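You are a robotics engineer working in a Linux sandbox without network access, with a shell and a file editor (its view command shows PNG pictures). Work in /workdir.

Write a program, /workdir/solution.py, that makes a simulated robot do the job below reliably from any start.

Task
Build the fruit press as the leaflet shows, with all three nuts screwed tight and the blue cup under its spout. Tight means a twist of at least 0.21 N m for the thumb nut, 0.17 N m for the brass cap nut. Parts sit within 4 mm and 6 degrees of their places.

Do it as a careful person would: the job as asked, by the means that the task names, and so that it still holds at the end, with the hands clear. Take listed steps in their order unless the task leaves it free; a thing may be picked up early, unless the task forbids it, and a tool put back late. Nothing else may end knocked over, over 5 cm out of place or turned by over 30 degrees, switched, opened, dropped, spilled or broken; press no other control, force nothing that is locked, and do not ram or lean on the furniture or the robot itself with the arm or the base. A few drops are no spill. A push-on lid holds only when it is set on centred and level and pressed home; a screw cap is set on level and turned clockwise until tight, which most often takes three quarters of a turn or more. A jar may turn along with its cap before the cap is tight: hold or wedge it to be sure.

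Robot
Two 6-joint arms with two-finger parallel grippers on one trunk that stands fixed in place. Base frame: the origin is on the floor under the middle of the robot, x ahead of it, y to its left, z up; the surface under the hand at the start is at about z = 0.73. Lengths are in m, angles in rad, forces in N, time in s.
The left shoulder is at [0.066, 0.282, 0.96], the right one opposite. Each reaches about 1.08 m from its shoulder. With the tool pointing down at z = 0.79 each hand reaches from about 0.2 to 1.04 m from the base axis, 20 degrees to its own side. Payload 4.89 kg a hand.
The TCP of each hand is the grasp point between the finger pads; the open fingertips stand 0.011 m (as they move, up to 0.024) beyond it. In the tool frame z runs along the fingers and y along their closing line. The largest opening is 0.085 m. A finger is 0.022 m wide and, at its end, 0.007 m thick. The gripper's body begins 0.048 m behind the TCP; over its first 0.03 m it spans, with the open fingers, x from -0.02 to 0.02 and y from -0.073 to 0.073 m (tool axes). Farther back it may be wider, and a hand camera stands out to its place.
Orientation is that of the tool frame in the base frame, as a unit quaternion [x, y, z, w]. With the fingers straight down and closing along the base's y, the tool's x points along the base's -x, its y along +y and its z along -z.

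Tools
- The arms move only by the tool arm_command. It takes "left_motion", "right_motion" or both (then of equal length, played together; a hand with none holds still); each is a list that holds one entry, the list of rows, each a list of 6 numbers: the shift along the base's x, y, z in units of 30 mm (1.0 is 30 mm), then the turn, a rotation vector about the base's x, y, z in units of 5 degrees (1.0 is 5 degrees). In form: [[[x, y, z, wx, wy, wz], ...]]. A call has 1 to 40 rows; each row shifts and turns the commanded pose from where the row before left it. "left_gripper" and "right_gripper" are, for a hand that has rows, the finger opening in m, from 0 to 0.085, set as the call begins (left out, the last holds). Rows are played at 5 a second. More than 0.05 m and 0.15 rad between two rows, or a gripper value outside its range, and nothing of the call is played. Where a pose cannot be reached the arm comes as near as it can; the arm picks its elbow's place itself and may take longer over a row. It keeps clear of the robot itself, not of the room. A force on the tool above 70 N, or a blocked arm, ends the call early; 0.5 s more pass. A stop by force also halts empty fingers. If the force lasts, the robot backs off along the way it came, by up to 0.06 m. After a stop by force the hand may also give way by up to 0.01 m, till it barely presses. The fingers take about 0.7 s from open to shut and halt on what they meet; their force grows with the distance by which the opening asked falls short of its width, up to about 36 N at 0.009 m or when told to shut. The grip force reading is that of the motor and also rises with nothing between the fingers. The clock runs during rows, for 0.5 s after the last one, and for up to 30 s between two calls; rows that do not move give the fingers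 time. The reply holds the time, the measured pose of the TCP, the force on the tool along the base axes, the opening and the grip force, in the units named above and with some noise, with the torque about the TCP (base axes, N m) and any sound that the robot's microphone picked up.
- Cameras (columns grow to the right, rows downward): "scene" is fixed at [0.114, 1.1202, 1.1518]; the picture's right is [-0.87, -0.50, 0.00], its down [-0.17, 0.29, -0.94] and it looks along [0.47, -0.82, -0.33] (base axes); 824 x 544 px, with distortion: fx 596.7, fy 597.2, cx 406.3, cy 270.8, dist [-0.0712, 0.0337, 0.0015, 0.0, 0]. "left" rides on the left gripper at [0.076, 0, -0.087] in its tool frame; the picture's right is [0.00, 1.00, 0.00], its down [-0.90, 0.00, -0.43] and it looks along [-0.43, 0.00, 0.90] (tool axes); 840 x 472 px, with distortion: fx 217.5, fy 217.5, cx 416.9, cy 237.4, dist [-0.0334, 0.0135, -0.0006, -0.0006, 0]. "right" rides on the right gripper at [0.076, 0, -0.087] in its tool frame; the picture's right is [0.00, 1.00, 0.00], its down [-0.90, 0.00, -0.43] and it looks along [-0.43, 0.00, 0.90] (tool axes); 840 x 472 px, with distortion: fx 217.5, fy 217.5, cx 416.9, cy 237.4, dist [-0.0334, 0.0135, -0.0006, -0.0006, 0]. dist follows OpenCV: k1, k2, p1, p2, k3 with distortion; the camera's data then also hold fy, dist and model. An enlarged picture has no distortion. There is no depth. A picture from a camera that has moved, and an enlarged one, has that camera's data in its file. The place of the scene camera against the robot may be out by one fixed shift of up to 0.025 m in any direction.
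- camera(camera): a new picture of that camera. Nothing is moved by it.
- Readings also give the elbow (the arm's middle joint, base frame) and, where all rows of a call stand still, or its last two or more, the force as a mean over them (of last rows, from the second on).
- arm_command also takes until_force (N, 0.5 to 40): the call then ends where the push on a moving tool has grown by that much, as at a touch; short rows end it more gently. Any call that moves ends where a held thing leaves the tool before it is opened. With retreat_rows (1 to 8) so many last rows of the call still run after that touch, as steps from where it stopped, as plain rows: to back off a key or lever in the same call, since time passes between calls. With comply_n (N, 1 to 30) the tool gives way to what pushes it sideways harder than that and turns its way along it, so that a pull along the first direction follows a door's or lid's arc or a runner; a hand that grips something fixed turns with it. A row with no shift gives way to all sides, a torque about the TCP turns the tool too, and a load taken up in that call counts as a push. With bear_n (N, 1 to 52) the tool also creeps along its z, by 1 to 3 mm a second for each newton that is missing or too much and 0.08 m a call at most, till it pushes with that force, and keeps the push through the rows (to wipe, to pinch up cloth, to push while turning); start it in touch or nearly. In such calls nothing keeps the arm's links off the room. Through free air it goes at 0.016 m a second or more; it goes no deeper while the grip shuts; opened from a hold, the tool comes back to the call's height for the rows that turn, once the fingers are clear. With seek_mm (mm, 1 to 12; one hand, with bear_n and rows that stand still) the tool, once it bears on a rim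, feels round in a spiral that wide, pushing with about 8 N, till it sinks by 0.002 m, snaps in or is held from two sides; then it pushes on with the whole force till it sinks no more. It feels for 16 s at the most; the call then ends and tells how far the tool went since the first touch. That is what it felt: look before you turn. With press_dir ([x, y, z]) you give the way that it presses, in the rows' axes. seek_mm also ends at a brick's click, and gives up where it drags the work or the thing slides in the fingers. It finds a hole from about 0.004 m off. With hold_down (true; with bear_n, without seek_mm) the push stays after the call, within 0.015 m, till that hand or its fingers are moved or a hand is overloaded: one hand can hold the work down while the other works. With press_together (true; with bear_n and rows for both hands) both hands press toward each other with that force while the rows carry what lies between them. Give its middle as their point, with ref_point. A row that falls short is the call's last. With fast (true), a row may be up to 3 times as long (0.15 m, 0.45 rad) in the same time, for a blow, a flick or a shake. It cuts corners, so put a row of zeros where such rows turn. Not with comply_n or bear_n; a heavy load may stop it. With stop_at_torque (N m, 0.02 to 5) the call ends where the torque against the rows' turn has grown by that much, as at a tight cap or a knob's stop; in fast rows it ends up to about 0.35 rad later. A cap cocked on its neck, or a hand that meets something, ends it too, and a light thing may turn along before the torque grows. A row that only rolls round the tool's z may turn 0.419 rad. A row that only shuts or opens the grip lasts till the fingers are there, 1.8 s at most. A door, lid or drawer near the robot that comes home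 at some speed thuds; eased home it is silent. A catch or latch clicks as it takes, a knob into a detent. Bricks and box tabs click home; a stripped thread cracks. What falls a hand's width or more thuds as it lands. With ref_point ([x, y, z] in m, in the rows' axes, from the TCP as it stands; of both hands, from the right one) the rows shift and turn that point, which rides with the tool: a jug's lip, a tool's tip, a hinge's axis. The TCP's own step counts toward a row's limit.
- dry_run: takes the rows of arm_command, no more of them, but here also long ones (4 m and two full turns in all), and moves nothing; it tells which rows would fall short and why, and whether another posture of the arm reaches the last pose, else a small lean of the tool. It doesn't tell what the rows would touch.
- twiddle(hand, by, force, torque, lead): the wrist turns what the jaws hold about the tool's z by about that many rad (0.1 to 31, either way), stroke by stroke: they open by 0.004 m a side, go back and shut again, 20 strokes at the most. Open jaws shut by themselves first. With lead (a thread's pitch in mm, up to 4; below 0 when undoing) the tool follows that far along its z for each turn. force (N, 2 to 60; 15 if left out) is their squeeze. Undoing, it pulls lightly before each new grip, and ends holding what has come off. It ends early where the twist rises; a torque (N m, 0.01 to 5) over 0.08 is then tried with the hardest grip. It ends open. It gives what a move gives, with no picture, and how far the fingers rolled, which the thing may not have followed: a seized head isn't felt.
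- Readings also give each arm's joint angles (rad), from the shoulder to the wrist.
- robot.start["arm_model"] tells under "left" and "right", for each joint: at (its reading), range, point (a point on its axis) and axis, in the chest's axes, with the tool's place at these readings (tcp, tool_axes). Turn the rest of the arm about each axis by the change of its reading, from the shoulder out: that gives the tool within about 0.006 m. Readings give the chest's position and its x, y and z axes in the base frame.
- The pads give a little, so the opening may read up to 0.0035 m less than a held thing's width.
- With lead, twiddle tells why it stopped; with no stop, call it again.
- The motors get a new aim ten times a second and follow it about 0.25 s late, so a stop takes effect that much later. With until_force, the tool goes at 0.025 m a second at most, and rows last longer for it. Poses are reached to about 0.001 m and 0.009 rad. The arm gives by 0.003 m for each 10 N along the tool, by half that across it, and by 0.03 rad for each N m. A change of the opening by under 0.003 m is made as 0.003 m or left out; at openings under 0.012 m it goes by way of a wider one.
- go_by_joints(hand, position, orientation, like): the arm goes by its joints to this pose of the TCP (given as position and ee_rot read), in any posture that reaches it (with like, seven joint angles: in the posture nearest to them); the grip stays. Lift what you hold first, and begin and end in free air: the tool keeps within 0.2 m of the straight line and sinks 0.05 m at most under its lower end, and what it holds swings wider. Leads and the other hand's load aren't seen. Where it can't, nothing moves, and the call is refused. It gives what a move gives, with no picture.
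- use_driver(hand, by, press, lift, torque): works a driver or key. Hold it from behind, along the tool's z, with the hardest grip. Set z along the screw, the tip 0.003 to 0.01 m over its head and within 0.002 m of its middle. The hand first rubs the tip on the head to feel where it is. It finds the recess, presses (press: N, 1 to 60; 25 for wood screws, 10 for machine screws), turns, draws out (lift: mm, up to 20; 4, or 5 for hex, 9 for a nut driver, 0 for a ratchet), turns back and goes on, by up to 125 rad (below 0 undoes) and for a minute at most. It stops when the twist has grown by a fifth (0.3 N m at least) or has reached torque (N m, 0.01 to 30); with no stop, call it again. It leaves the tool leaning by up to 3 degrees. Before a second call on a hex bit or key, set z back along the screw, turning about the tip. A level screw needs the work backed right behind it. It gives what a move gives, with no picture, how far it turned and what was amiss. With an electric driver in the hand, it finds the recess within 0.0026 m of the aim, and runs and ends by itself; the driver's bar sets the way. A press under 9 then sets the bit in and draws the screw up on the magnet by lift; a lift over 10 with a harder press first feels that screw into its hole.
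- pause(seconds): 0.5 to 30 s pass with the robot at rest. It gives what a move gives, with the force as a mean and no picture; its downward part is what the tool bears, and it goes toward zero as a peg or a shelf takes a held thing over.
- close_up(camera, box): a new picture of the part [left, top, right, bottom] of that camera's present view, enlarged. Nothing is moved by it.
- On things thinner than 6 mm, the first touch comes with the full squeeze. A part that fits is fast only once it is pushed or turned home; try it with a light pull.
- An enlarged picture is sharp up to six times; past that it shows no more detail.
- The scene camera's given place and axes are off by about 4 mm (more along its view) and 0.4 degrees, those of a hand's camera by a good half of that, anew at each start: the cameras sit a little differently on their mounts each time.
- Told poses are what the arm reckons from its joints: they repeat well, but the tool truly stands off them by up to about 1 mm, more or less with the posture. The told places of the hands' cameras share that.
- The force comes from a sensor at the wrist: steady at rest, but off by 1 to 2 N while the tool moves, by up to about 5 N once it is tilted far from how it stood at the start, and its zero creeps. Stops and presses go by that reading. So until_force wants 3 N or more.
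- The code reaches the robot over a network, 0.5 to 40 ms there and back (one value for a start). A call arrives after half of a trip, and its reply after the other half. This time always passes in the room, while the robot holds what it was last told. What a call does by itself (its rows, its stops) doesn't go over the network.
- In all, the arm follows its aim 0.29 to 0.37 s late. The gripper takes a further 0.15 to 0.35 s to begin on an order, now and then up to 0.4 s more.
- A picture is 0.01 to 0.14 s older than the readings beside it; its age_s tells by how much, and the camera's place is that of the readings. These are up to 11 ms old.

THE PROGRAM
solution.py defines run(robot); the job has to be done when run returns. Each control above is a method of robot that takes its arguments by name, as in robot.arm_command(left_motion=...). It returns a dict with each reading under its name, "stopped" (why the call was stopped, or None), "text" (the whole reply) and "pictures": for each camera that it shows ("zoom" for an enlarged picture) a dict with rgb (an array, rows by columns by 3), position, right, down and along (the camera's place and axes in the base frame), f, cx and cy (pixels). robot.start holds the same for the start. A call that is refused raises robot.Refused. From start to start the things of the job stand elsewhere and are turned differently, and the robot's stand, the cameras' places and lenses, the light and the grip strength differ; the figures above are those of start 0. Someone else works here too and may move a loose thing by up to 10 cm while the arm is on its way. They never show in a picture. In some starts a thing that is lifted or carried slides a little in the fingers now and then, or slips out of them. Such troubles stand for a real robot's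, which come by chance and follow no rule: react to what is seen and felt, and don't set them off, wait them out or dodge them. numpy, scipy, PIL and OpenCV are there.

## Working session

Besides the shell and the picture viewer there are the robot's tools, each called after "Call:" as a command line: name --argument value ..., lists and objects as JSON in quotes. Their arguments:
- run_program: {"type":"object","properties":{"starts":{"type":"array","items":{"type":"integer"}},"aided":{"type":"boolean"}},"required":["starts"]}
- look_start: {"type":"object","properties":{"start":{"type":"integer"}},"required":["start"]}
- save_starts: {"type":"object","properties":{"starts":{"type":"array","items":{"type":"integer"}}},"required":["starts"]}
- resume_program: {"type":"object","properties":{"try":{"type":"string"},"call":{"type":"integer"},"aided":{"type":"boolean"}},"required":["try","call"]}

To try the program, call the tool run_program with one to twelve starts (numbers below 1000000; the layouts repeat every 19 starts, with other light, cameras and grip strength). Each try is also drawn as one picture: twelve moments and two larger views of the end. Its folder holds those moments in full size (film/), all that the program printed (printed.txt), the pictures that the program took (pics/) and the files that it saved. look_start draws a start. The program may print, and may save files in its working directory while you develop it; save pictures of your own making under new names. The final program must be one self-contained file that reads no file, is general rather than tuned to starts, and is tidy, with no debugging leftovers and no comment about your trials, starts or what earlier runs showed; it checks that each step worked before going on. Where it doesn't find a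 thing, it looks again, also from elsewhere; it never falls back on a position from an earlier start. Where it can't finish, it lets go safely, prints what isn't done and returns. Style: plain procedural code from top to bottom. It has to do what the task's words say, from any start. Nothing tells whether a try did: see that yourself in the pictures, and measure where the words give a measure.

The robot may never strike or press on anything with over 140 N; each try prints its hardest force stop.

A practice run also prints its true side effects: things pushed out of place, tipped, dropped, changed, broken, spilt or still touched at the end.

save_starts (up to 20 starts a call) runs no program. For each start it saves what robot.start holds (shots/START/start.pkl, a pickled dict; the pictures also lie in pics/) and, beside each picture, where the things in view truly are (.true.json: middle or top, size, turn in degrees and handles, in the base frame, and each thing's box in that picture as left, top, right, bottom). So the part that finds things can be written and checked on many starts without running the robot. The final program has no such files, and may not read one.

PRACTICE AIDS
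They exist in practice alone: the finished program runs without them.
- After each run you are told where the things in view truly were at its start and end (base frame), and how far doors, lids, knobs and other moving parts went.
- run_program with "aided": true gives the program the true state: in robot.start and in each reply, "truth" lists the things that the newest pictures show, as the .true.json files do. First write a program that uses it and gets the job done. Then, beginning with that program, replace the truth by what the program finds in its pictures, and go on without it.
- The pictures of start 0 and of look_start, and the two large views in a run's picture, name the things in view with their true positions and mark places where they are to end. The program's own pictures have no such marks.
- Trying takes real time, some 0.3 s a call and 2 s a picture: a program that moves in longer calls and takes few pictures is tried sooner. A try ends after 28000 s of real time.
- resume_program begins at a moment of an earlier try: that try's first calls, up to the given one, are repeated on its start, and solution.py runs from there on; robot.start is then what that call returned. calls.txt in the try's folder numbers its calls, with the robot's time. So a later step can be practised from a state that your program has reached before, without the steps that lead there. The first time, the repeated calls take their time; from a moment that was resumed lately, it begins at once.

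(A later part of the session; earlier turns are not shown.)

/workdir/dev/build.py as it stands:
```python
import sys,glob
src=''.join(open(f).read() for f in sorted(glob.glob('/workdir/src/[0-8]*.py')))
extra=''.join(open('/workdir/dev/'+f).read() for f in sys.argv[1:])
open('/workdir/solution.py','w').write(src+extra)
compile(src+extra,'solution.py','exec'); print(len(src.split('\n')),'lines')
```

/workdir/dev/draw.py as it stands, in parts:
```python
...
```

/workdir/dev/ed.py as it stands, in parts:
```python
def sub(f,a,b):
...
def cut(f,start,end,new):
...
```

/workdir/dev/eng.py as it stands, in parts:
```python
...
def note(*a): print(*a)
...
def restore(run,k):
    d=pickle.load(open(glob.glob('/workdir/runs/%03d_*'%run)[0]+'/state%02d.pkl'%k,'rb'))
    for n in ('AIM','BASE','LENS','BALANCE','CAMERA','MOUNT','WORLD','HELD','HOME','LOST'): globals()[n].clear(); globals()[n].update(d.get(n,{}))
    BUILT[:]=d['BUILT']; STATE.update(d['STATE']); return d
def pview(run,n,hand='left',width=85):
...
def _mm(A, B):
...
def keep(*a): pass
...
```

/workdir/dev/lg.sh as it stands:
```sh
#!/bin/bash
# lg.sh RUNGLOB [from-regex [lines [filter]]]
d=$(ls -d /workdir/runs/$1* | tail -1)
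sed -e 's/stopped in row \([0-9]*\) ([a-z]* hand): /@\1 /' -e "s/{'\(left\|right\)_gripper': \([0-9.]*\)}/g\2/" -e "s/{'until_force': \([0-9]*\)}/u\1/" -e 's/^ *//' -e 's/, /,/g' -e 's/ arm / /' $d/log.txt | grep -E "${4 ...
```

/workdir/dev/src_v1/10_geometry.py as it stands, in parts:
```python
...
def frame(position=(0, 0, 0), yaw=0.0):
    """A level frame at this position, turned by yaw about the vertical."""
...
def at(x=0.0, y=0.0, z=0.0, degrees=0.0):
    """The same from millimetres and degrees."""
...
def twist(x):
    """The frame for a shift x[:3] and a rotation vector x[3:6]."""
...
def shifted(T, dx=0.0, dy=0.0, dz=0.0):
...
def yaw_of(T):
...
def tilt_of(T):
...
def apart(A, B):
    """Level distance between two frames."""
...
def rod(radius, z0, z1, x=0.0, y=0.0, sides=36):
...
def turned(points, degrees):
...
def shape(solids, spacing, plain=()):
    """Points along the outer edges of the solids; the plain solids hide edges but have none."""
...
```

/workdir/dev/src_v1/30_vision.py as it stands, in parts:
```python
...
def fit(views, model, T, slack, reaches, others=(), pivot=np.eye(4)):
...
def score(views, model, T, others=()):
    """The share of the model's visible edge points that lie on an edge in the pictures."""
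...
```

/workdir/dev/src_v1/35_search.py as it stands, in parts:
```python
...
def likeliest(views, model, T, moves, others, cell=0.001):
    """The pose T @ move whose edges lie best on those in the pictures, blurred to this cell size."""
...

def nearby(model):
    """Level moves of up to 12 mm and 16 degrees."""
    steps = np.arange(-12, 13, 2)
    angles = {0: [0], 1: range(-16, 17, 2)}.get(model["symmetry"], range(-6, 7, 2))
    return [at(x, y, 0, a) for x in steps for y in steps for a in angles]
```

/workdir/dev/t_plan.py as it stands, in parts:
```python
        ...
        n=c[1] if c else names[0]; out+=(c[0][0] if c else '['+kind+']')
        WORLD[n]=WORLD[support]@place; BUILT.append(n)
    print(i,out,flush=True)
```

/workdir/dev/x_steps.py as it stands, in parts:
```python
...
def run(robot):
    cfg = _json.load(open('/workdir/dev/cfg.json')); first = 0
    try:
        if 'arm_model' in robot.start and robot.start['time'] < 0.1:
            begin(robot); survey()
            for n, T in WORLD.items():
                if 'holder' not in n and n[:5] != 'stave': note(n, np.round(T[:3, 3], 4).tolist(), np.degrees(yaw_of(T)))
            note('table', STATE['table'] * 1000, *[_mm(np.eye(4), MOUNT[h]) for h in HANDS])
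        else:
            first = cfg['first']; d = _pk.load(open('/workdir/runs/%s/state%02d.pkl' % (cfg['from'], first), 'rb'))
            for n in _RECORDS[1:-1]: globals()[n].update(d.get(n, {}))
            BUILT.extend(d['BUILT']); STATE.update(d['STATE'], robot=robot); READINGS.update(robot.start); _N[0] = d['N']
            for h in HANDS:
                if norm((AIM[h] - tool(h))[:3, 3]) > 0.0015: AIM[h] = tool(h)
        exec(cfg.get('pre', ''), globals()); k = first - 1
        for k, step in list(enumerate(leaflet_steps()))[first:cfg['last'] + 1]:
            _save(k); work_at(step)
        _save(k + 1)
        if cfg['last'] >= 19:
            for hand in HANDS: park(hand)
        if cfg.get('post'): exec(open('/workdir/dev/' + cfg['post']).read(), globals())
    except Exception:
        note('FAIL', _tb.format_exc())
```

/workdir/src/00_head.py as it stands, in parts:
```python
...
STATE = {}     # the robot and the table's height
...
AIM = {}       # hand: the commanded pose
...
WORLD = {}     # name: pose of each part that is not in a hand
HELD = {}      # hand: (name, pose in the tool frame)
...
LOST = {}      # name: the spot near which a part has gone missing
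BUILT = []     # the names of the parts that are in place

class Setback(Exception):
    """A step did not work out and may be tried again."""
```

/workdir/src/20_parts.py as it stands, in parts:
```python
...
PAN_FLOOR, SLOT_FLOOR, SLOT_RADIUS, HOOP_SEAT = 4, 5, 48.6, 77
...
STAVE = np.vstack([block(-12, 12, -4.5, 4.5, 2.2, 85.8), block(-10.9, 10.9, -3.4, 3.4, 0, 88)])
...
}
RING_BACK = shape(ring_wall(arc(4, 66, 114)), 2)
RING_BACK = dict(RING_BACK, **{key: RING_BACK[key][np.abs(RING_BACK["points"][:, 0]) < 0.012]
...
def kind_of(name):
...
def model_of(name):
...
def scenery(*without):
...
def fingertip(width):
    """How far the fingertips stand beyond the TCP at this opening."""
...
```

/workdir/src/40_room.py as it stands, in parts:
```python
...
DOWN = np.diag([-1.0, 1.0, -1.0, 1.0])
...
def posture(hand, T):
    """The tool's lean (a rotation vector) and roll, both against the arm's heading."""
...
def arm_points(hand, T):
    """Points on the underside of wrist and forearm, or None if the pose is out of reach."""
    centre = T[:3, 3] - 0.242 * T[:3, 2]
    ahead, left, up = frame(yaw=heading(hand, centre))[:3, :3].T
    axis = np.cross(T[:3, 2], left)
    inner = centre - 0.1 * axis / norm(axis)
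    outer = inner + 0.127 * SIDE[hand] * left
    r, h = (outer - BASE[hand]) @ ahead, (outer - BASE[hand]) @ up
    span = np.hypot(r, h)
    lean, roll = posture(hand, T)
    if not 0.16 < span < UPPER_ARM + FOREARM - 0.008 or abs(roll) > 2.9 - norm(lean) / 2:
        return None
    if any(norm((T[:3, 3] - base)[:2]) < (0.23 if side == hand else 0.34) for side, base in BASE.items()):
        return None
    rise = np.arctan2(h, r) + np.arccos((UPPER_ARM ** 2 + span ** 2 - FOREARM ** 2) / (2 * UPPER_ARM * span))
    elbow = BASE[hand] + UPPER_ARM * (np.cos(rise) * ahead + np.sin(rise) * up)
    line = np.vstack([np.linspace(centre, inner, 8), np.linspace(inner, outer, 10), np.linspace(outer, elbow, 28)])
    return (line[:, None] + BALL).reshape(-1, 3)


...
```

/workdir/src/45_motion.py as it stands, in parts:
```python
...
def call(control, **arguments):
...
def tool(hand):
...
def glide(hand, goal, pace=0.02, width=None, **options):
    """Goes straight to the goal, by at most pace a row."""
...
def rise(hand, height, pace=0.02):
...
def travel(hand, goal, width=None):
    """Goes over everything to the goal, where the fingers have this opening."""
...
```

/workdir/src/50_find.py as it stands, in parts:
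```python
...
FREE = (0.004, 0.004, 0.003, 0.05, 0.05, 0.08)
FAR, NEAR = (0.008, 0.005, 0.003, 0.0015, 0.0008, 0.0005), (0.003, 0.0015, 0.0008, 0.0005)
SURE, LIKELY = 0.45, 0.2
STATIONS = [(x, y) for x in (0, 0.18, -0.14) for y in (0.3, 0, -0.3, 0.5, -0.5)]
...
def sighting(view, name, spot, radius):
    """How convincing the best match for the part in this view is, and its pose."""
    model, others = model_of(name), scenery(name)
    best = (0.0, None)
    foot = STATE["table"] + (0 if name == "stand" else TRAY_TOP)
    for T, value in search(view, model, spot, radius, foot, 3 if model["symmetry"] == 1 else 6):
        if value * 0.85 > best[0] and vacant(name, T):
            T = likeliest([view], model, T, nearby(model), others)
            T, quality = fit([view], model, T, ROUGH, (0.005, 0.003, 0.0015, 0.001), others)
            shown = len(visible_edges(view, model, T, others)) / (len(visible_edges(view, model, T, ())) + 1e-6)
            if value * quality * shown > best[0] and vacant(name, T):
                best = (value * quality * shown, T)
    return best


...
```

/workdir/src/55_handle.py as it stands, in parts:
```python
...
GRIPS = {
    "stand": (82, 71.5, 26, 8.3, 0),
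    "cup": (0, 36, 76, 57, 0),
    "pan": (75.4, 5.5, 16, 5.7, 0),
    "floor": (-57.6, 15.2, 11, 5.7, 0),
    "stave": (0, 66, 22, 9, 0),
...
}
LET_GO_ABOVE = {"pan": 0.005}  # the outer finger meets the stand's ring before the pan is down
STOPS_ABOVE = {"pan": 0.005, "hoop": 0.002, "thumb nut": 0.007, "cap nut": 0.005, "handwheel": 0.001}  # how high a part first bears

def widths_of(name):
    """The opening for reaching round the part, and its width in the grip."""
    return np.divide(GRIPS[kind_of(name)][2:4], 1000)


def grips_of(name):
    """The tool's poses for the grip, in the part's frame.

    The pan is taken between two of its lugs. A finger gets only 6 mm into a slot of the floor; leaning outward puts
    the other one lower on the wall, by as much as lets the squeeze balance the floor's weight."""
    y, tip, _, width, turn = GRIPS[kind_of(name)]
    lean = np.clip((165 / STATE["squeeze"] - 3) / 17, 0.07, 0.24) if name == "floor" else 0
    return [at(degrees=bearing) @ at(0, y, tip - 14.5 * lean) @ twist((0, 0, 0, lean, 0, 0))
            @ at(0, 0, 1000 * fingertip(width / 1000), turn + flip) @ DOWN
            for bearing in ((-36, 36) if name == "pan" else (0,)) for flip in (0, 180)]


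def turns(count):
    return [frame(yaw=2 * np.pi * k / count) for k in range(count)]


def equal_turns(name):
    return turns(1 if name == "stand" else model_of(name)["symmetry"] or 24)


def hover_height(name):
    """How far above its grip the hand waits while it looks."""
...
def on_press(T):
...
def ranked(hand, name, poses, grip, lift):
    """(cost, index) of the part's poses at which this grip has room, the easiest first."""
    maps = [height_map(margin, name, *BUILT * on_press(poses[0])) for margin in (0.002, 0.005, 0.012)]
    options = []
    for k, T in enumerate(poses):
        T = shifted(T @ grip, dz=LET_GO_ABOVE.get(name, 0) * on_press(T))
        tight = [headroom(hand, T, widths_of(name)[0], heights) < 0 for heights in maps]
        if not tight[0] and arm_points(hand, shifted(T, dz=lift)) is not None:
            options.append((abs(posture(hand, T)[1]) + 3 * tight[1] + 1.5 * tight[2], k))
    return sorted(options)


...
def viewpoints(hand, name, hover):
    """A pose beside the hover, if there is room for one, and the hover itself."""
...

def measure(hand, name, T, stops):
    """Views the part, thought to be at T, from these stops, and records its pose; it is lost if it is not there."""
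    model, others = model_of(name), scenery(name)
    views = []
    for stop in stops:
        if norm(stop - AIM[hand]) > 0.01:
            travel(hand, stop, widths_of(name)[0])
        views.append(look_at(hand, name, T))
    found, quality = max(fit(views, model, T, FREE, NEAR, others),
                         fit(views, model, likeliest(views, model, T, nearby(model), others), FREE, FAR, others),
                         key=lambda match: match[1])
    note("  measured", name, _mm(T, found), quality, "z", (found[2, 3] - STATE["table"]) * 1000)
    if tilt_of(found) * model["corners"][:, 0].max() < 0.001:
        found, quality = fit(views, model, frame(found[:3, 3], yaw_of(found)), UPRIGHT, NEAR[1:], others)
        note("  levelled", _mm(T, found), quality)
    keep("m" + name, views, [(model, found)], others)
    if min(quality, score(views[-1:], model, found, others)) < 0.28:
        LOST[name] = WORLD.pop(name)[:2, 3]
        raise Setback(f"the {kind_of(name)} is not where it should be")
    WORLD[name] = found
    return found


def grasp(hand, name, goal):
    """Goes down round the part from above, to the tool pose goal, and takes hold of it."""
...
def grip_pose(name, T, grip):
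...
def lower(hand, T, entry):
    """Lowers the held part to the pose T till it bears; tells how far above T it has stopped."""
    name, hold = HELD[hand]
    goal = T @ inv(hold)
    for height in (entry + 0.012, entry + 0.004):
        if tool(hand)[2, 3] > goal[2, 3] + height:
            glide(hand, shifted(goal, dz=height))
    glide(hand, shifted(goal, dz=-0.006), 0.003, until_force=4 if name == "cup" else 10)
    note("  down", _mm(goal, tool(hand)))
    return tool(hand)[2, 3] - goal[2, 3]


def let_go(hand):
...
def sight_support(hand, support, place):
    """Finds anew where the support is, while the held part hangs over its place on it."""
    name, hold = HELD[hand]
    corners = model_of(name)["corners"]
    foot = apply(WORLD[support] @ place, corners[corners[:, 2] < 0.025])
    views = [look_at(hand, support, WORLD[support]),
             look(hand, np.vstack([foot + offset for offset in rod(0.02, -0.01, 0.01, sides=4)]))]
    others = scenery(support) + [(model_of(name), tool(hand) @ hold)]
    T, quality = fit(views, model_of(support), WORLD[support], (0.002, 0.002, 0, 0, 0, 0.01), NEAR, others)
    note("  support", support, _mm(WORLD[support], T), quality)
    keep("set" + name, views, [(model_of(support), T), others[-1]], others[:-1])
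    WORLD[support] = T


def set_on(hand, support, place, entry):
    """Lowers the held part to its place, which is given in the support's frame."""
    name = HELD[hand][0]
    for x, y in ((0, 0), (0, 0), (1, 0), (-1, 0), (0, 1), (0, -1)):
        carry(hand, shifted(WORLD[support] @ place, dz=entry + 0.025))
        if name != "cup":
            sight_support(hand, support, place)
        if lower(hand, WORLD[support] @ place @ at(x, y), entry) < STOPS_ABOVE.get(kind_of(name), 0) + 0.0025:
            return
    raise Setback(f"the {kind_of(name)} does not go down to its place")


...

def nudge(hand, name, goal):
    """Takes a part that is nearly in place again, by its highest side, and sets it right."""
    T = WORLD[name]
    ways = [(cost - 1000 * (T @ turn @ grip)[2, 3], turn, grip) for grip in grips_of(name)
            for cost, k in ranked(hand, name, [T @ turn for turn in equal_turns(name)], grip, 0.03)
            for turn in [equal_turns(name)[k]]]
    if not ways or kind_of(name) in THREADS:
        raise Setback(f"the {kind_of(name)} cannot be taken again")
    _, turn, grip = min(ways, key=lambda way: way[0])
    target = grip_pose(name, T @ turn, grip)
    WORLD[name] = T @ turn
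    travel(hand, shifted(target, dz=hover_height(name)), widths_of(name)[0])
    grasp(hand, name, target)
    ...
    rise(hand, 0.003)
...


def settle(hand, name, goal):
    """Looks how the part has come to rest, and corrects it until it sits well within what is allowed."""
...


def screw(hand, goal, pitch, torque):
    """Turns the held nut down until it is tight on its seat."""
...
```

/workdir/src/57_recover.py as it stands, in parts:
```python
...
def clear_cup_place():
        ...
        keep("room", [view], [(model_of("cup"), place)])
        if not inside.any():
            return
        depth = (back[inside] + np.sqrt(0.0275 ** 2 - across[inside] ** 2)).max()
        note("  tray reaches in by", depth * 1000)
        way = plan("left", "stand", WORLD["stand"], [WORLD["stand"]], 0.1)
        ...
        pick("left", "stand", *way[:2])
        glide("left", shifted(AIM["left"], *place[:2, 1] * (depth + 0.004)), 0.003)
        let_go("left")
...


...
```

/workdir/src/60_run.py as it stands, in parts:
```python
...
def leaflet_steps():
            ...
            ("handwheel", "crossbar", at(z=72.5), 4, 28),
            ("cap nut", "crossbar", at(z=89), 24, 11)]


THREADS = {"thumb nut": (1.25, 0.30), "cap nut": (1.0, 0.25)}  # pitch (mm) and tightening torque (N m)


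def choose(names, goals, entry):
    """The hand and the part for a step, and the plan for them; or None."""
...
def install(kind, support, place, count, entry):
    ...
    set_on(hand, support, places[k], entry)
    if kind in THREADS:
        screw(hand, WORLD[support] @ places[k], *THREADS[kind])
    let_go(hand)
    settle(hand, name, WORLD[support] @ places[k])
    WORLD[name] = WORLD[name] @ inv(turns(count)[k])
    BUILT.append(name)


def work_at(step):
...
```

```bash
cd /workdir; python - <<'EOF'
import sys; sys.path.insert(0,'dev')
from ed import *
sub('src/00_head.py','BUILT = []     # the names of the parts that are in place','BUILT = {}     # name of each part that is in place: what it sits on')
sub('src/20_parts.py','''RING_BACK = shape(''','''BASKET = dict(shape([turned(STAVE + (0, SLOT_RADIUS, SLOT_FLOOR), 36 * k) for k in range(10)], 4, [rod(62, 0, 21)]),
              symmetry=10)
RING_BACK = shape(''')
sub('src/35_search.py','''def nearby(model):''','''def turns(count):
    return [frame(yaw=2 * np.pi * k / count) for k in range(count)]


def nearby(model):''')
sub('src/55_handle.py','''def turns(count):
    return [frame(yaw=2 * np.pi * k / count) for k in range(count)]


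''','')
sub('src/50_find.py','''            T = likeliest([view], model, T, nearby(model), others)
''','''            T = likeliest([view], model, T, nearby(model), others)
            if model["symmetry"] == 1:
                T = likeliest([view], model, T, turns(180), others)
''')
# grips
cut('src/55_handle.py','LET_GO_ABOVE = ','def widths_of','''LET_GO_ABOVE = {"pan": 0.005, "hoop": 0.005}  # a finger meets the stand's ring or a stave before the part is down
STOPS_ABOVE = {"pan": 0.005, "hoop": 0.011, "thumb nut": 0.007, "cap nut": 0.005, "handwheel": 0.001}  # at most
THREADS = {"thumb nut": (1.25, 0.30), "cap nut": (1.0, 0.25)}  # pitch (mm) and tightening torque (N m)


''')
sub('src/60_run.py','''THREADS = {"thumb nut": (1.25, 0.30), "cap nut": (1.0, 0.25)}  # pitch (mm) and tightening torque (N m)


''','')
cut('src/55_handle.py','def grips_of','def equal_turns','''def grips_of(name):
    """The tool's poses for the grip, in the part's frame.

    The pan is taken between two of its lugs. A finger gets only 6 mm into a slot of the floor; leaning outward puts
    the other one lower on the wall, by as much as lets the squeeze balance the floor's weight. The crossbar is taken
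    by the square on its screw, where a slant of the hand adds to its reach."""
    y, tip, _, width, turn = GRIPS[kind_of(name)]
    lean = np.clip((165 / STATE["squeeze"] - 3) / 17, 0.07, 0.24) if name == "floor" else 0
    slants = (0, 0.26, -0.26) if name == "crossbar" else (0,)
    return [at(degrees=bearing) @ at(0, y, tip - 14.5 * lean) @ twist((0, 0, 0, lean, 0, 0))
            @ at(0, 0, 11 * abs(slant), turn + flip) @ twist((0, 0, 0, 0, slant, 0))
            @ at(z=1000 * fingertip(width / 1000)) @ DOWN
            for bearing in {"pan": (-36, 36), "crossbar": (0, 90)}.get(name, (0,))
            for flip in (0, 180) for slant in slants]


''')
sub('src/55_handle.py','name, *BUILT * on_press(poses[0]))','name, *list(BUILT) * on_press(poses[0]))')
sub('src/55_handle.py','''            options.append((abs(posture(hand, T)[1]) + 3 * tight[1] + 1.5 * tight[2], k))''',
'''            lean, roll = posture(hand, T)
            options.append((abs(roll) + 12 * norm(lean) + 3 * tight[1] + 1.5 * tight[2], k))''')
sub('src/55_handle.py','''def measure(hand, name, T, stops):''','''def refit(views, model, T, slack, others):
    """The better of two fits, from T and from the likeliest pose near it, and its score."""
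    return max(fit(views, model, T, slack, NEAR, others),
               fit(views, model, likeliest(views, model, T, nearby(model), others), slack, FAR, others),
               key=lambda match: match[1])


def relocate(name, T):
    """Records a part's new pose, and takes along what is built on it."""
    move = T @ inv(WORLD[name])
    WORLD[name] = T
    for other, support in BUILT.items():
        if support == name and other != "cup":
            relocate(other, move @ WORLD[other])


def measure(hand, name, T, stops):''')
sub('src/55_handle.py','''    found, quality = max(fit(views, model, T, FREE, NEAR, others),
                         fit(views, model, likeliest(views, model, T, nearby(model), others), FREE, FAR, others),
                         key=lambda match: match[1])
''','''    found, quality = refit(views, model, T, FREE, others)
''')
sub('src/55_handle.py','''    if min(quality, score(views[-1:], model, found, others)) < 0.28:''','''    if quality < FOUND or score(views[-1:], model, found, others) < 0.8 * FOUND:''')
sub('src/50_find.py','SURE, LIKELY = 0.45, 0.2','SURE, FOUND, LIKELY = 0.45, 0.35, 0.2')
sub('src/55_handle.py','''until_force=4 if name == "cup" else 10)''','''until_force=4 if name in ("cup", "hoop") else 10)''')
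cut('src/55_handle.py','    others = scenery(support) + [(model_of(name)','def set_on','''    model, others = model_of(support), scenery(support)
    if name in ("hoop", "plunger"):
        model, others = BASKET, scenery(support, *(part for part in BUILT if kind_of(part) == "stave"))
    others.append((model_of(name), tool(hand) @ hold))
    T, quality = refit(views, model, WORLD[support], (0.002, 0.002, 0, 0, 0, 0.01), others)
    note("  support", support, _mm(WORLD[support], T), quality)
    keep("set" + name, views, [(model, T), others[-1]], others[:-1])
    if quality < 0.8 * FOUND:
        raise Setback(f"the {support} is not where it should be")
    relocate(support, T)


''')
cut('src/55_handle.py','def nudge','def settle','''def regrip(hand, name):
    """Takes a part that is nearly in place again, by its highest side; returns the turn by which it then counts."""
    T = WORLD[name]
    ways = [(cost - 1000 * (T @ turn @ grip)[2, 3], turn, grip) for grip in grips_of(name)
            for cost, k in ranked(hand, name, [T @ turn for turn in equal_turns(name)], grip, 0.03)
            for turn in [equal_turns(name)[k]]]
    if not ways:
        raise Setback(f"the {kind_of(name)} cannot be taken again")
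    _, turn, grip = min(ways, key=lambda way: way[0])
    target = grip_pose(name, T @ turn, grip)
    WORLD[name] = T @ turn
    travel(hand, shifted(target, dz=hover_height(name)), widths_of(name)[0])
    grasp(hand, name, target)
    return turn


def nudge(hand, name, goal):
    """Sets a part right that is nearly in place. A hoop that has caught on a stave is drawn out over it."""
    T = WORLD[name]
    turn = regrip(hand, name)
    goal = frame(goal[:3, 3], yaw_of(goal if model_of(name)["symmetry"] else T)) @ turn
    hold = HELD[hand][1]
    rise(hand, 0.002)
    if name == "hoop" and tilt_of(T) > 0.015:
        glide(hand, shifted(AIM[hand], *(goal @ at(y=2) - tool(hand) @ hold)[:2, 3]), 0.002)
        lower(hand, goal @ at(y=2), 0.01)
    glide(hand, shifted(goal @ inv(hold), dz=0.002), 0.003, until_force=10)
    lower(hand, goal, 0.01)
    let_go(hand)
    WORLD[name] = WORLD[name] @ inv(turn)


''')
cut('src/55_handle.py','def screw',None,'''def twiddle(hand, pitch, torque):
    """Turns a nut on, or off with a pitch below 0, until something stops it; returns what did."""
    for _ in range(5):
        stopped = call("twiddle", hand=hand, by=31 * np.sign(pitch), force=25, torque=torque, lead=pitch)["stopped"]
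        AIM[hand] = tool(hand)
        if stopped:
            break
    return stopped or ""


def screw(hand, goal):
    """Turns the held nut down until it is tight on its seat; one that binds on the way is taken off again."""
    name, hold = HELD.pop(hand)
    pitch, torque = THREADS[kind_of(name)]
    for _ in range(3):
        tight = "torque asked" in twiddle(hand, pitch, torque)
        HELD[hand] = (name, hold)
        let_go(hand)
        T = measure(hand, name, WORLD[name], viewpoints(hand, name, AIM[hand])[::-1])
        note("  nut", tight, _mm(goal, T))
        seated = apart(T, goal) < 0.003 and T[2, 3] < goal[2, 3] + 0.002
        if tight and seated:
            return
        if apart(T, goal) > 0.003:
            break
        regrip(hand, name)
        name, hold = HELD.pop(hand)
        if tight:
            twiddle(hand, -pitch, 2 * torque)
            HELD[hand] = (name, hold)
            break
    raise Setback(f"the {kind_of(name)} has not come down tight on its seat")
''')
sub('src/60_run.py','''    if kind in THREADS:
        screw(hand, WORLD[support] @ places[k], *THREADS[kind])
    let_go(hand)
    settle(hand, name, WORLD[support] @ places[k])
    WORLD[name] = WORLD[name] @ inv(turns(count)[k])
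    BUILT.append(name)
''','''    if kind in THREADS:
        screw(hand, WORLD[support] @ places[k])
    else:
        let_go(hand)
        settle(hand, name, WORLD[support] @ places[k])
    WORLD[name] = WORLD[name] @ inv(turns(count)[k])
    BUILT[name] = support
''')
sub('src/60_run.py','at(z=89)','at(z=88)')
sub('src/57_recover.py','''        if not inside.any():
            return
        depth = (back[inside] + np.sqrt(0.0275 ** 2 - across[inside] ** 2)).max()
''','''        depth = (back[inside] + np.sqrt(0.0275 ** 2 - across[inside] ** 2)).max(initial=0)
        if depth < 0.001:
            return
''')
sub('src/57_recover.py','(depth + 0.004)','(depth + 0.009)')
sub('dev/x_steps.py','''BUILT.extend(d['BUILT']);''','''BUILT.update(d['BUILT'] if isinstance(d['BUILT'], dict) else {n: {'pan': 'stand', 'cup': 'stand', 'floor': 'pan', 'crossbar': 'stand'}.get(n, 'floor' if kind_of(n) in ('stave', 'hoop', 'plunger') else 'crossbar') for n in d['BUILT']});''')
s=open('dev/eng.py').read().replace("BUILT[:]=d['BUILT']","BUILT.clear(); BUILT.update(d['BUILT'] if isinstance(d['BUILT'],dict) else {n:'' for n in d['BUILT']})"); open('dev/eng.py','w').write(s)
sub('dev/t_plan.py','BUILT.append(n)','BUILT[n]=support')
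EOF
grep -h -B1 -A3 "twi " runs/027_start24/log.txt | cut -c1-420 | head -24; python dev/t_plan.py 1 5
```

```text
  down [0.2 0.2 7.8 | 0.2 -0.0 0.3]
    #469 809s twi l n=0 {'hand': 'left', 'by': 31, 'force': 25, 'torque': 0.3, 'lead': 1.25} [0.6151, 0.3557, 0.9844] F [-0.8, -0.1, -0.2] w 0.044 0.1  fingers rolled: 18.151 strokes: 7
  twiddled [-1.1 0.4 4.3 | -0.0 0.7 -139.8] [-0.01, -0.12, -0.01] None
    #470 874s twi l n=0 {'hand': 'left', 'by': 31, 'force': 25, 'torque': 0.3, 'lead': 1.25} [0.6152, 0.3564, 0.9815] F [0.1, -0.4, -0.3] w 0.044 0.0  fingers rolled: 15.708 strokes: 6
  twiddled [-0.4 0.6 1.4 | 1.0 -0.9 -139.3] [0.03, 0.02, 0.0] None
    #471 913s twi l n=0 {'hand': 'left', 'by': 31, 'force': 25, 'torque': 0.3, 'lead': 1.25} [0.6153, 0.3562, 0.981] F [0.1, -0.7, -0.5] w 0.044 0.0 the twist at the wrist rose to the torque asked for fingers rolled: 4.294 strokes: 4 stopped: the twist at the wrist rose to the torque asked for
  twiddled [-0.3 0.2 0.9 | -0.4 -0.0 23.4] [0.08, 0.01, -0.01] 'the twist at the wrist rose to the torque asked for'
    #472 914s arm l n=2 {'left_gripper': 0.044} [0.6153, 0.3562, 0.981] F [0.1, -0.8, -0.4] w 0.044 0.1 
    #473 915s arm l n=5  [0.6148, 0.3562, 1.0181] F [0.1, 0.0, -0.5] w 0.044 0.0 
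--
  down [-1.1 0.6 8.2 | -0.0 0.2 0.1]
    #492 1011s twi l n=0 {'hand': 'left', 'by': 31, 'force': 25, 'torque': 0.3, 'lead': 1.25} [0.6151, 0.1439, 0.9828] F [-0.1, -0.2, -0.3] w 0.0449 0.0  fingers rolled: 18.326 strokes: 7
  twiddled [0.8 1.1 3.5 | 2.1 -0.4 -149.7] [-0.01, -0.01, -0.01] None
    #493 1078s twi l n=0 {'hand': 'left', 'by': 31, 'force': 25, 'torque': 0.3, 'lead': 1.25} [0.6148, 0.1436, 0.9795] F [-0.1, 0.1, -1.1] w 0.0444 0.0  fingers rolled: 15.708 strokes: 6
  twiddled [0.4 1.2 0.2 | 2.1 0.7 -149.4] [-0.01, -0.05, 0.0] None
    #494 1116s twi l n=0 {'hand': 'left', 'by': 31, 'force': 25, 'torque': 0.3, 'lead': 1.25} [0.6151, 0.1437, 0.979] F [-0.1, -1.1, 0.3] w 0.044 0.0 the twist at the wrist rose to the torque asked for fingers rolled: 3.944 strokes: 4 stopped: the twist at the wrist rose to the torque asked for
  twiddled [-2.0 -0.0 -0.3 | 0.5 1.5 31.3] [0.14, -0.02, -0.01] 'the twist at the wrist rose to the torque asked for'
    #495 1117s arm l n=2 {'left_gripper': 0.044} [0.615, 0.1436, 0.979] F [-0.2, -1.0, 0.4] w 0.044 0.1 
    #496 1118s arm l n=5  [0.6153, 0.1438, 1.0159] F [-0.1, -0.2, -0.4] w 0.044 0.0 
--
  down [0.1 0.1 4.8 | 0.5 0.3 0.2]
    #555 1287s twi l n=0 {'hand': 'left', 'by': 31, 'force': 25, 'torque': 0.25, 'lead': 1.0} [0.6159, 0.2498, 1.0494] F [-0.2, -0.7, 0.0] w 0.0381 0.0  fingers rolled: 18.326 strokes: 7
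  twiddled [1.1 0.2 3.1 | 1.1 -0.7 -150.4] [0.09, -0.04, 0.02] None
    #556 1352s twi l n=0 {'hand': 'left', 'by': 31, 'force': 25, 'torque': 0.25, 'lead': 1.0} [0.6159, 0.2496, 1.0475] F [0.2, -0.5, 0.3] w 0.0381 0.0  fingers rolled: 15.708 strokes: 6
1 llllllllllllllll[thumb nut]r[handwheel]l
5 llllllllllllllllll[handwheel]l
```

```bash
cd /workdir; echo '{"first":13,"last":15,"from":"027_start20"}' > dev/cfg.json; python dev/build.py hooks.py x_steps.py
```

```text
1438 lines
```

Call:
resume_program --try "027_start20" --call 302

```text
start 20: the program ran to its end; ended at 638 s after 91 calls; force stops 0; side effects: none; picture: runs/034_start20/film.png
truly, at the start (base frame, m): fruit press stand middle [0.671, 0.154, 0.846], turned -92.0 degrees; tasting cup middle [0.515, 0.35, 0.762], turned -90.0 degrees; juice pan middle [0.712, 0.533, 0.746], turned -90.0 degrees; basket floor middle [0.542, 0.553, 0.745], turned -90.0 degrees; wooden stave middle [0.521, -0.053, 0.779], turned -94.0 degrees; wooden stave middle [0.518, -0.109, 0.779], turned -94.0 degrees; wooden stave middle [0.514, -0.165, 0.779], turned -94.0 degrees; wooden stave middle [0.51, -0.22, 0.779], turned -94.0 degrees; wooden stave middle [0.507, -0.276, 0.779], turned -94.0 degrees; wooden stave middle [0.591, -0.057, 0.779], turned -94.0 degrees; wooden stave middle [0.588, -0.113, 0.779], turned -94.0 degrees; wooden stave middle [0.584, -0.169, 0.779], turned -94.0 degrees; wooden stave middle [0.58, -0.225, 0.779], turned -94.0 degrees; wooden stave middle [0.577, -0.281, 0.779], turned -94.0 degrees; basket hoop middle [0.615, 0.377, 0.745], turned -90.0 degrees; press plunger middle [0.757, 0.37, 0.78], turned -90.0 degrees
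truly, at the end (base frame, m): fruit press stand middle [0.671, 0.154, 0.846], turned -92.0 degrees; tasting cup middle [0.547, 0.159, 0.757], turned -107.0 degrees; juice pan middle [0.65, 0.155, 0.811], turned -92.0 degrees; basket floor middle [0.671, 0.154, 0.814], turned 160.0 degrees; wooden stave middle [0.722, 0.152, 0.853], turned -92.0 degrees; wooden stave middle [0.711, 0.123, 0.853], turned 53.0 degrees; wooden stave middle [0.685, 0.106, 0.853], turned 18.0 degrees; wooden stave middle [0.657, 0.202, 0.853], turned 17.0 degrees; wooden stave middle [0.632, 0.185, 0.853], turned 53.0 degrees; wooden stave middle [0.713, 0.182, 0.853], turned -55.0 degrees; wooden stave middle [0.688, 0.201, 0.853], turned -20.0 degrees; wooden stave middle [0.654, 0.108, 0.853], turned -21.0 degrees; wooden stave middle [0.63, 0.126, 0.853], turned -56.0 degrees; wooden stave middle [0.621, 0.156, 0.853], turned -92.0 degrees; basket hoop middle [0.672, 0.154, 0.891], turned -161.0 degrees; press plunger middle [0.671, 0.155, 0.87], turned -111.0 degrees
```

```bash
cd /workdir; W=150 dev/lg.sh 034 . 140 '==|SETB|hold|FAIL|Error|support|measured|down|misfit|STEP|u10'
```

```text
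STEP 13 after call 302 real 0
== hoop left call 302 rolls -0.0 -0.83
measured hoop [-0.5 -0.1 0.3 | 0.0 -0.1 -0.0] 0.66 z 5.33
hold [-0.8 0.1 0.1 | -0.3 -0.2 -0.0] 0.78 [-0.8 0.1 0.1 | -0.3 -0.2 -0.0] 0.78
support floor [-1.3 -0.3 0.0 | 0.0 0.0 0.8] 0.45
down [0.1 0.2 10.3 | 0.1 0.1 0.2]
measured hoop [6.2 -1.1 6.0 | 0.2 4.4 -0.0] 0.7 z 156.97
misfit hoop 2.3
down [2.6 0.2 8.0 | 0.4 3.4 0.0]
#331 544s l n=5 u10 [0.621,0.136,0.9242] F [-0.6,0.9,5.0] w 0.0171 31.9 
down [0.2 -0.0 4.2 | -0.0 -0.4 0.0]
measured hoop [4.7 -0.4 1.1 | -0.6 1.5 -0.0] 0.76 z 152.14
misfit hoop 1.27
down [0.6 -0.1 1.0 | -0.4 0.6 -0.0]
#345 563s l n=3 u10 [0.637,0.1126,0.922] F [0.2,0.9,-0.4] w 0.0168 31.8 
down [-0.1 -0.3 0.3 | 0.4 -0.4 -0.0]
measured hoop [0.4 0.4 -0.0 | -0.4 -0.1 0.0] 0.78 z 150.97
misfit hoop 0.15
STEP 14 after call 351 real 121
== plunger left call 351 rolls -0.12 -0.08
measured plunger [0.0 0.0 -0.2 | -0.0 -0.0 0.0] 0.62 z 4.85
hold [-0.3 -0.2 0.4 | 0.0 0.0 0.0] 0.51 [-0.0 -0.2 -0.2 | -0.2 -0.8 -0.0] 0.54
support floor [-0.4 0.1 0.0 | 0.0 0.0 -4.5] 0.61
#367 600s l n=30 u10 [0.6708,0.154,0.9149] F [0.5,0.9,0.0] w 0.0321 31.8 @30 TOUCH
down [0.1 0.1 -0.1 | 0.4 -0.3 -0.1]
measured plunger [0.5 0.7 -0.2 | -0.0 -0.1 -0.0] 0.6 z 94.83
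misfit plunger 0.21
STEP 15 after call 372 real 159
== crossbar left call 372 rolls -0.32 -0.69
measured crossbar [-0.8 -1.0 -1.0 | 0.0 0.1 -0.2] 0.74 z 4.0
hold [-0.1 -0.5 -0.2 | -0.2 -0.2 0.1] 0.58 [-0.1 -0.5 -0.2 | -0.2 -0.2 0.1] 0.58
support stand [0.1 0.2 0.0 | 0.0 0.0 0.0] 0.7
#388 633s l n=16 u10 [0.6681,0.1575,1.0282] F [0.5,1.9,-3.2] w 0.0105 31.4 @16 TOUCH
down [0.3 -0.7 -0.7 | 0.1 -0.6 0.1]
measured crossbar [0.7 -0.5 -0.5 | -0.0 -0.1 -0.1] 0.66 z 199.46
misfit crossbar 0.24
STEP 16 after call 393 real 206
```

```bash
cd /workdir; W=230 dev/lg.sh 027_start23 '#70 ' 34; tail -3 runs/027_start23/printed.txt; grep -n -i "70 N\|force" runs/027_start23/log.txt | grep -v until_force | cut -c1-300 | head
```

```text
#70 150s l n=26  [0.656,0.4986,1.0151] F [0.8,0.3,-0.4] w 0.0 22.6 @12 the held thing left the tool
SETBACK the pan is not in the fingers any more call 70
#71 154s l n=15  [0.6237,0.4884,1.0604] F [0.8,0.1,0.0] w 0.0 23.2 
#72 156s l n=2 g0.085 [0.6237,0.4884,1.0605] F [0.6,-0.3,-0.3] w 0.0852 0.0 
#74 162s l n=12 g0.085 [0.5955,0.5399,1.0607] F [1.2,-0.5,-0.3] w 0.0852 0.1 
found again pan [584.26 545.1  735.29]
== pan left call 75 rolls 1.38 2.18
#76 170s l n=20 g0.016 [0.5888,0.5459,0.854] F [0.5,0.0,0.4] w 0.016 0.0 
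#78 172s l n=7 g0.016 [0.6563,0.5649,0.8039] F [0.6,-0.4,0.0] w 0.016 0.1 
measured pan [-6.4 1.2 7.4 | -5.9 -3.1 -1.7] 0.22 z 12.39
SETBACK the pan is not where it should be call 79
#80 176s l n=13  [0.6056,0.5848,1.0601] F [0.9,0.0,0.3] w 0.016 0.0 
#81 178s l n=2 g0.085 [0.6056,0.5848,1.06] F [0.6,-0.2,0.1] w 0.0852 0.1 
#83 183s l n=14 g0.085 [0.5947,0.5402,1.0599] F [0.7,0.0,0.1] w 0.0852 0.1 
found again pan [581.9  547.06 735.29]
== pan left call 84 rolls 1.4 2.18
#85 191s l n=20 g0.016 [0.5864,0.5483,0.8539] F [0.9,0.0,0.7] w 0.016 0.1 
#87 194s l n=7 g0.016 [0.6537,0.568,0.8035] F [0.4,-0.2,0.0] w 0.016 0.0 
measured pan [-1.8 0.5 1.6 | 0.6 0.3 -0.8] 0.2 z 6.56
levelled [-1.7 0.3 1.9 | 0.0 0.0 -0.9] 0.2
SETBACK the pan is not where it should be call 88
#89 198s l n=13  [0.6028,0.5872,1.0602] F [0.8,-0.5,-0.3] w 0.016 0.0 
#90 200s l n=2 g0.085 [0.6028,0.5873,1.0602] F [0.8,0.1,-0.2] w 0.0852 0.1 
#92 205s l n=14 g0.085 [0.5952,0.54,1.0602] F [0.3,0.5,-0.1] w 0.0852 0.1 
found again pan [582.05 546.81 735.29]
== pan left call 93 rolls 1.37 2.18
#94 213s l n=20 g0.016 [0.5869,0.5486,0.8536] F [0.7,0.4,0.2] w 0.0156 0.1 
#96 215s l n=7 g0.016 [0.655,0.5658,0.8035] F [1.1,0.0,-0.1] w 0.0156 0.1 
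measured pan [-5.8 3.2 3.1 | -3.3 -0.9 0.2] 0.2 z 8.15
SETBACK the pan is not where it should be call 97
#98 219s l n=12  [0.6025,0.5866,1.0608] F [0.7,-0.6,-0.3] w 0.0156 0.1 
#99 221s l n=2 g0.085 [0.6026,0.5866,1.0607] F [0.9,-0.5,-0.1] w 0.0852 0.1 
#101 227s l n=14 g0.085 [0.5943,0.5397,1.0607] F [0.4,0.4,-0.2] w 0.0852 0.0 
found again pan [581.88 547.05 735.29]
== pan left call 102 rolls 1.4 2.18
Setback: the pan is not where it should be.
Setback: the pan is not where it should be.
Setback: the pan is not where it should be.
```

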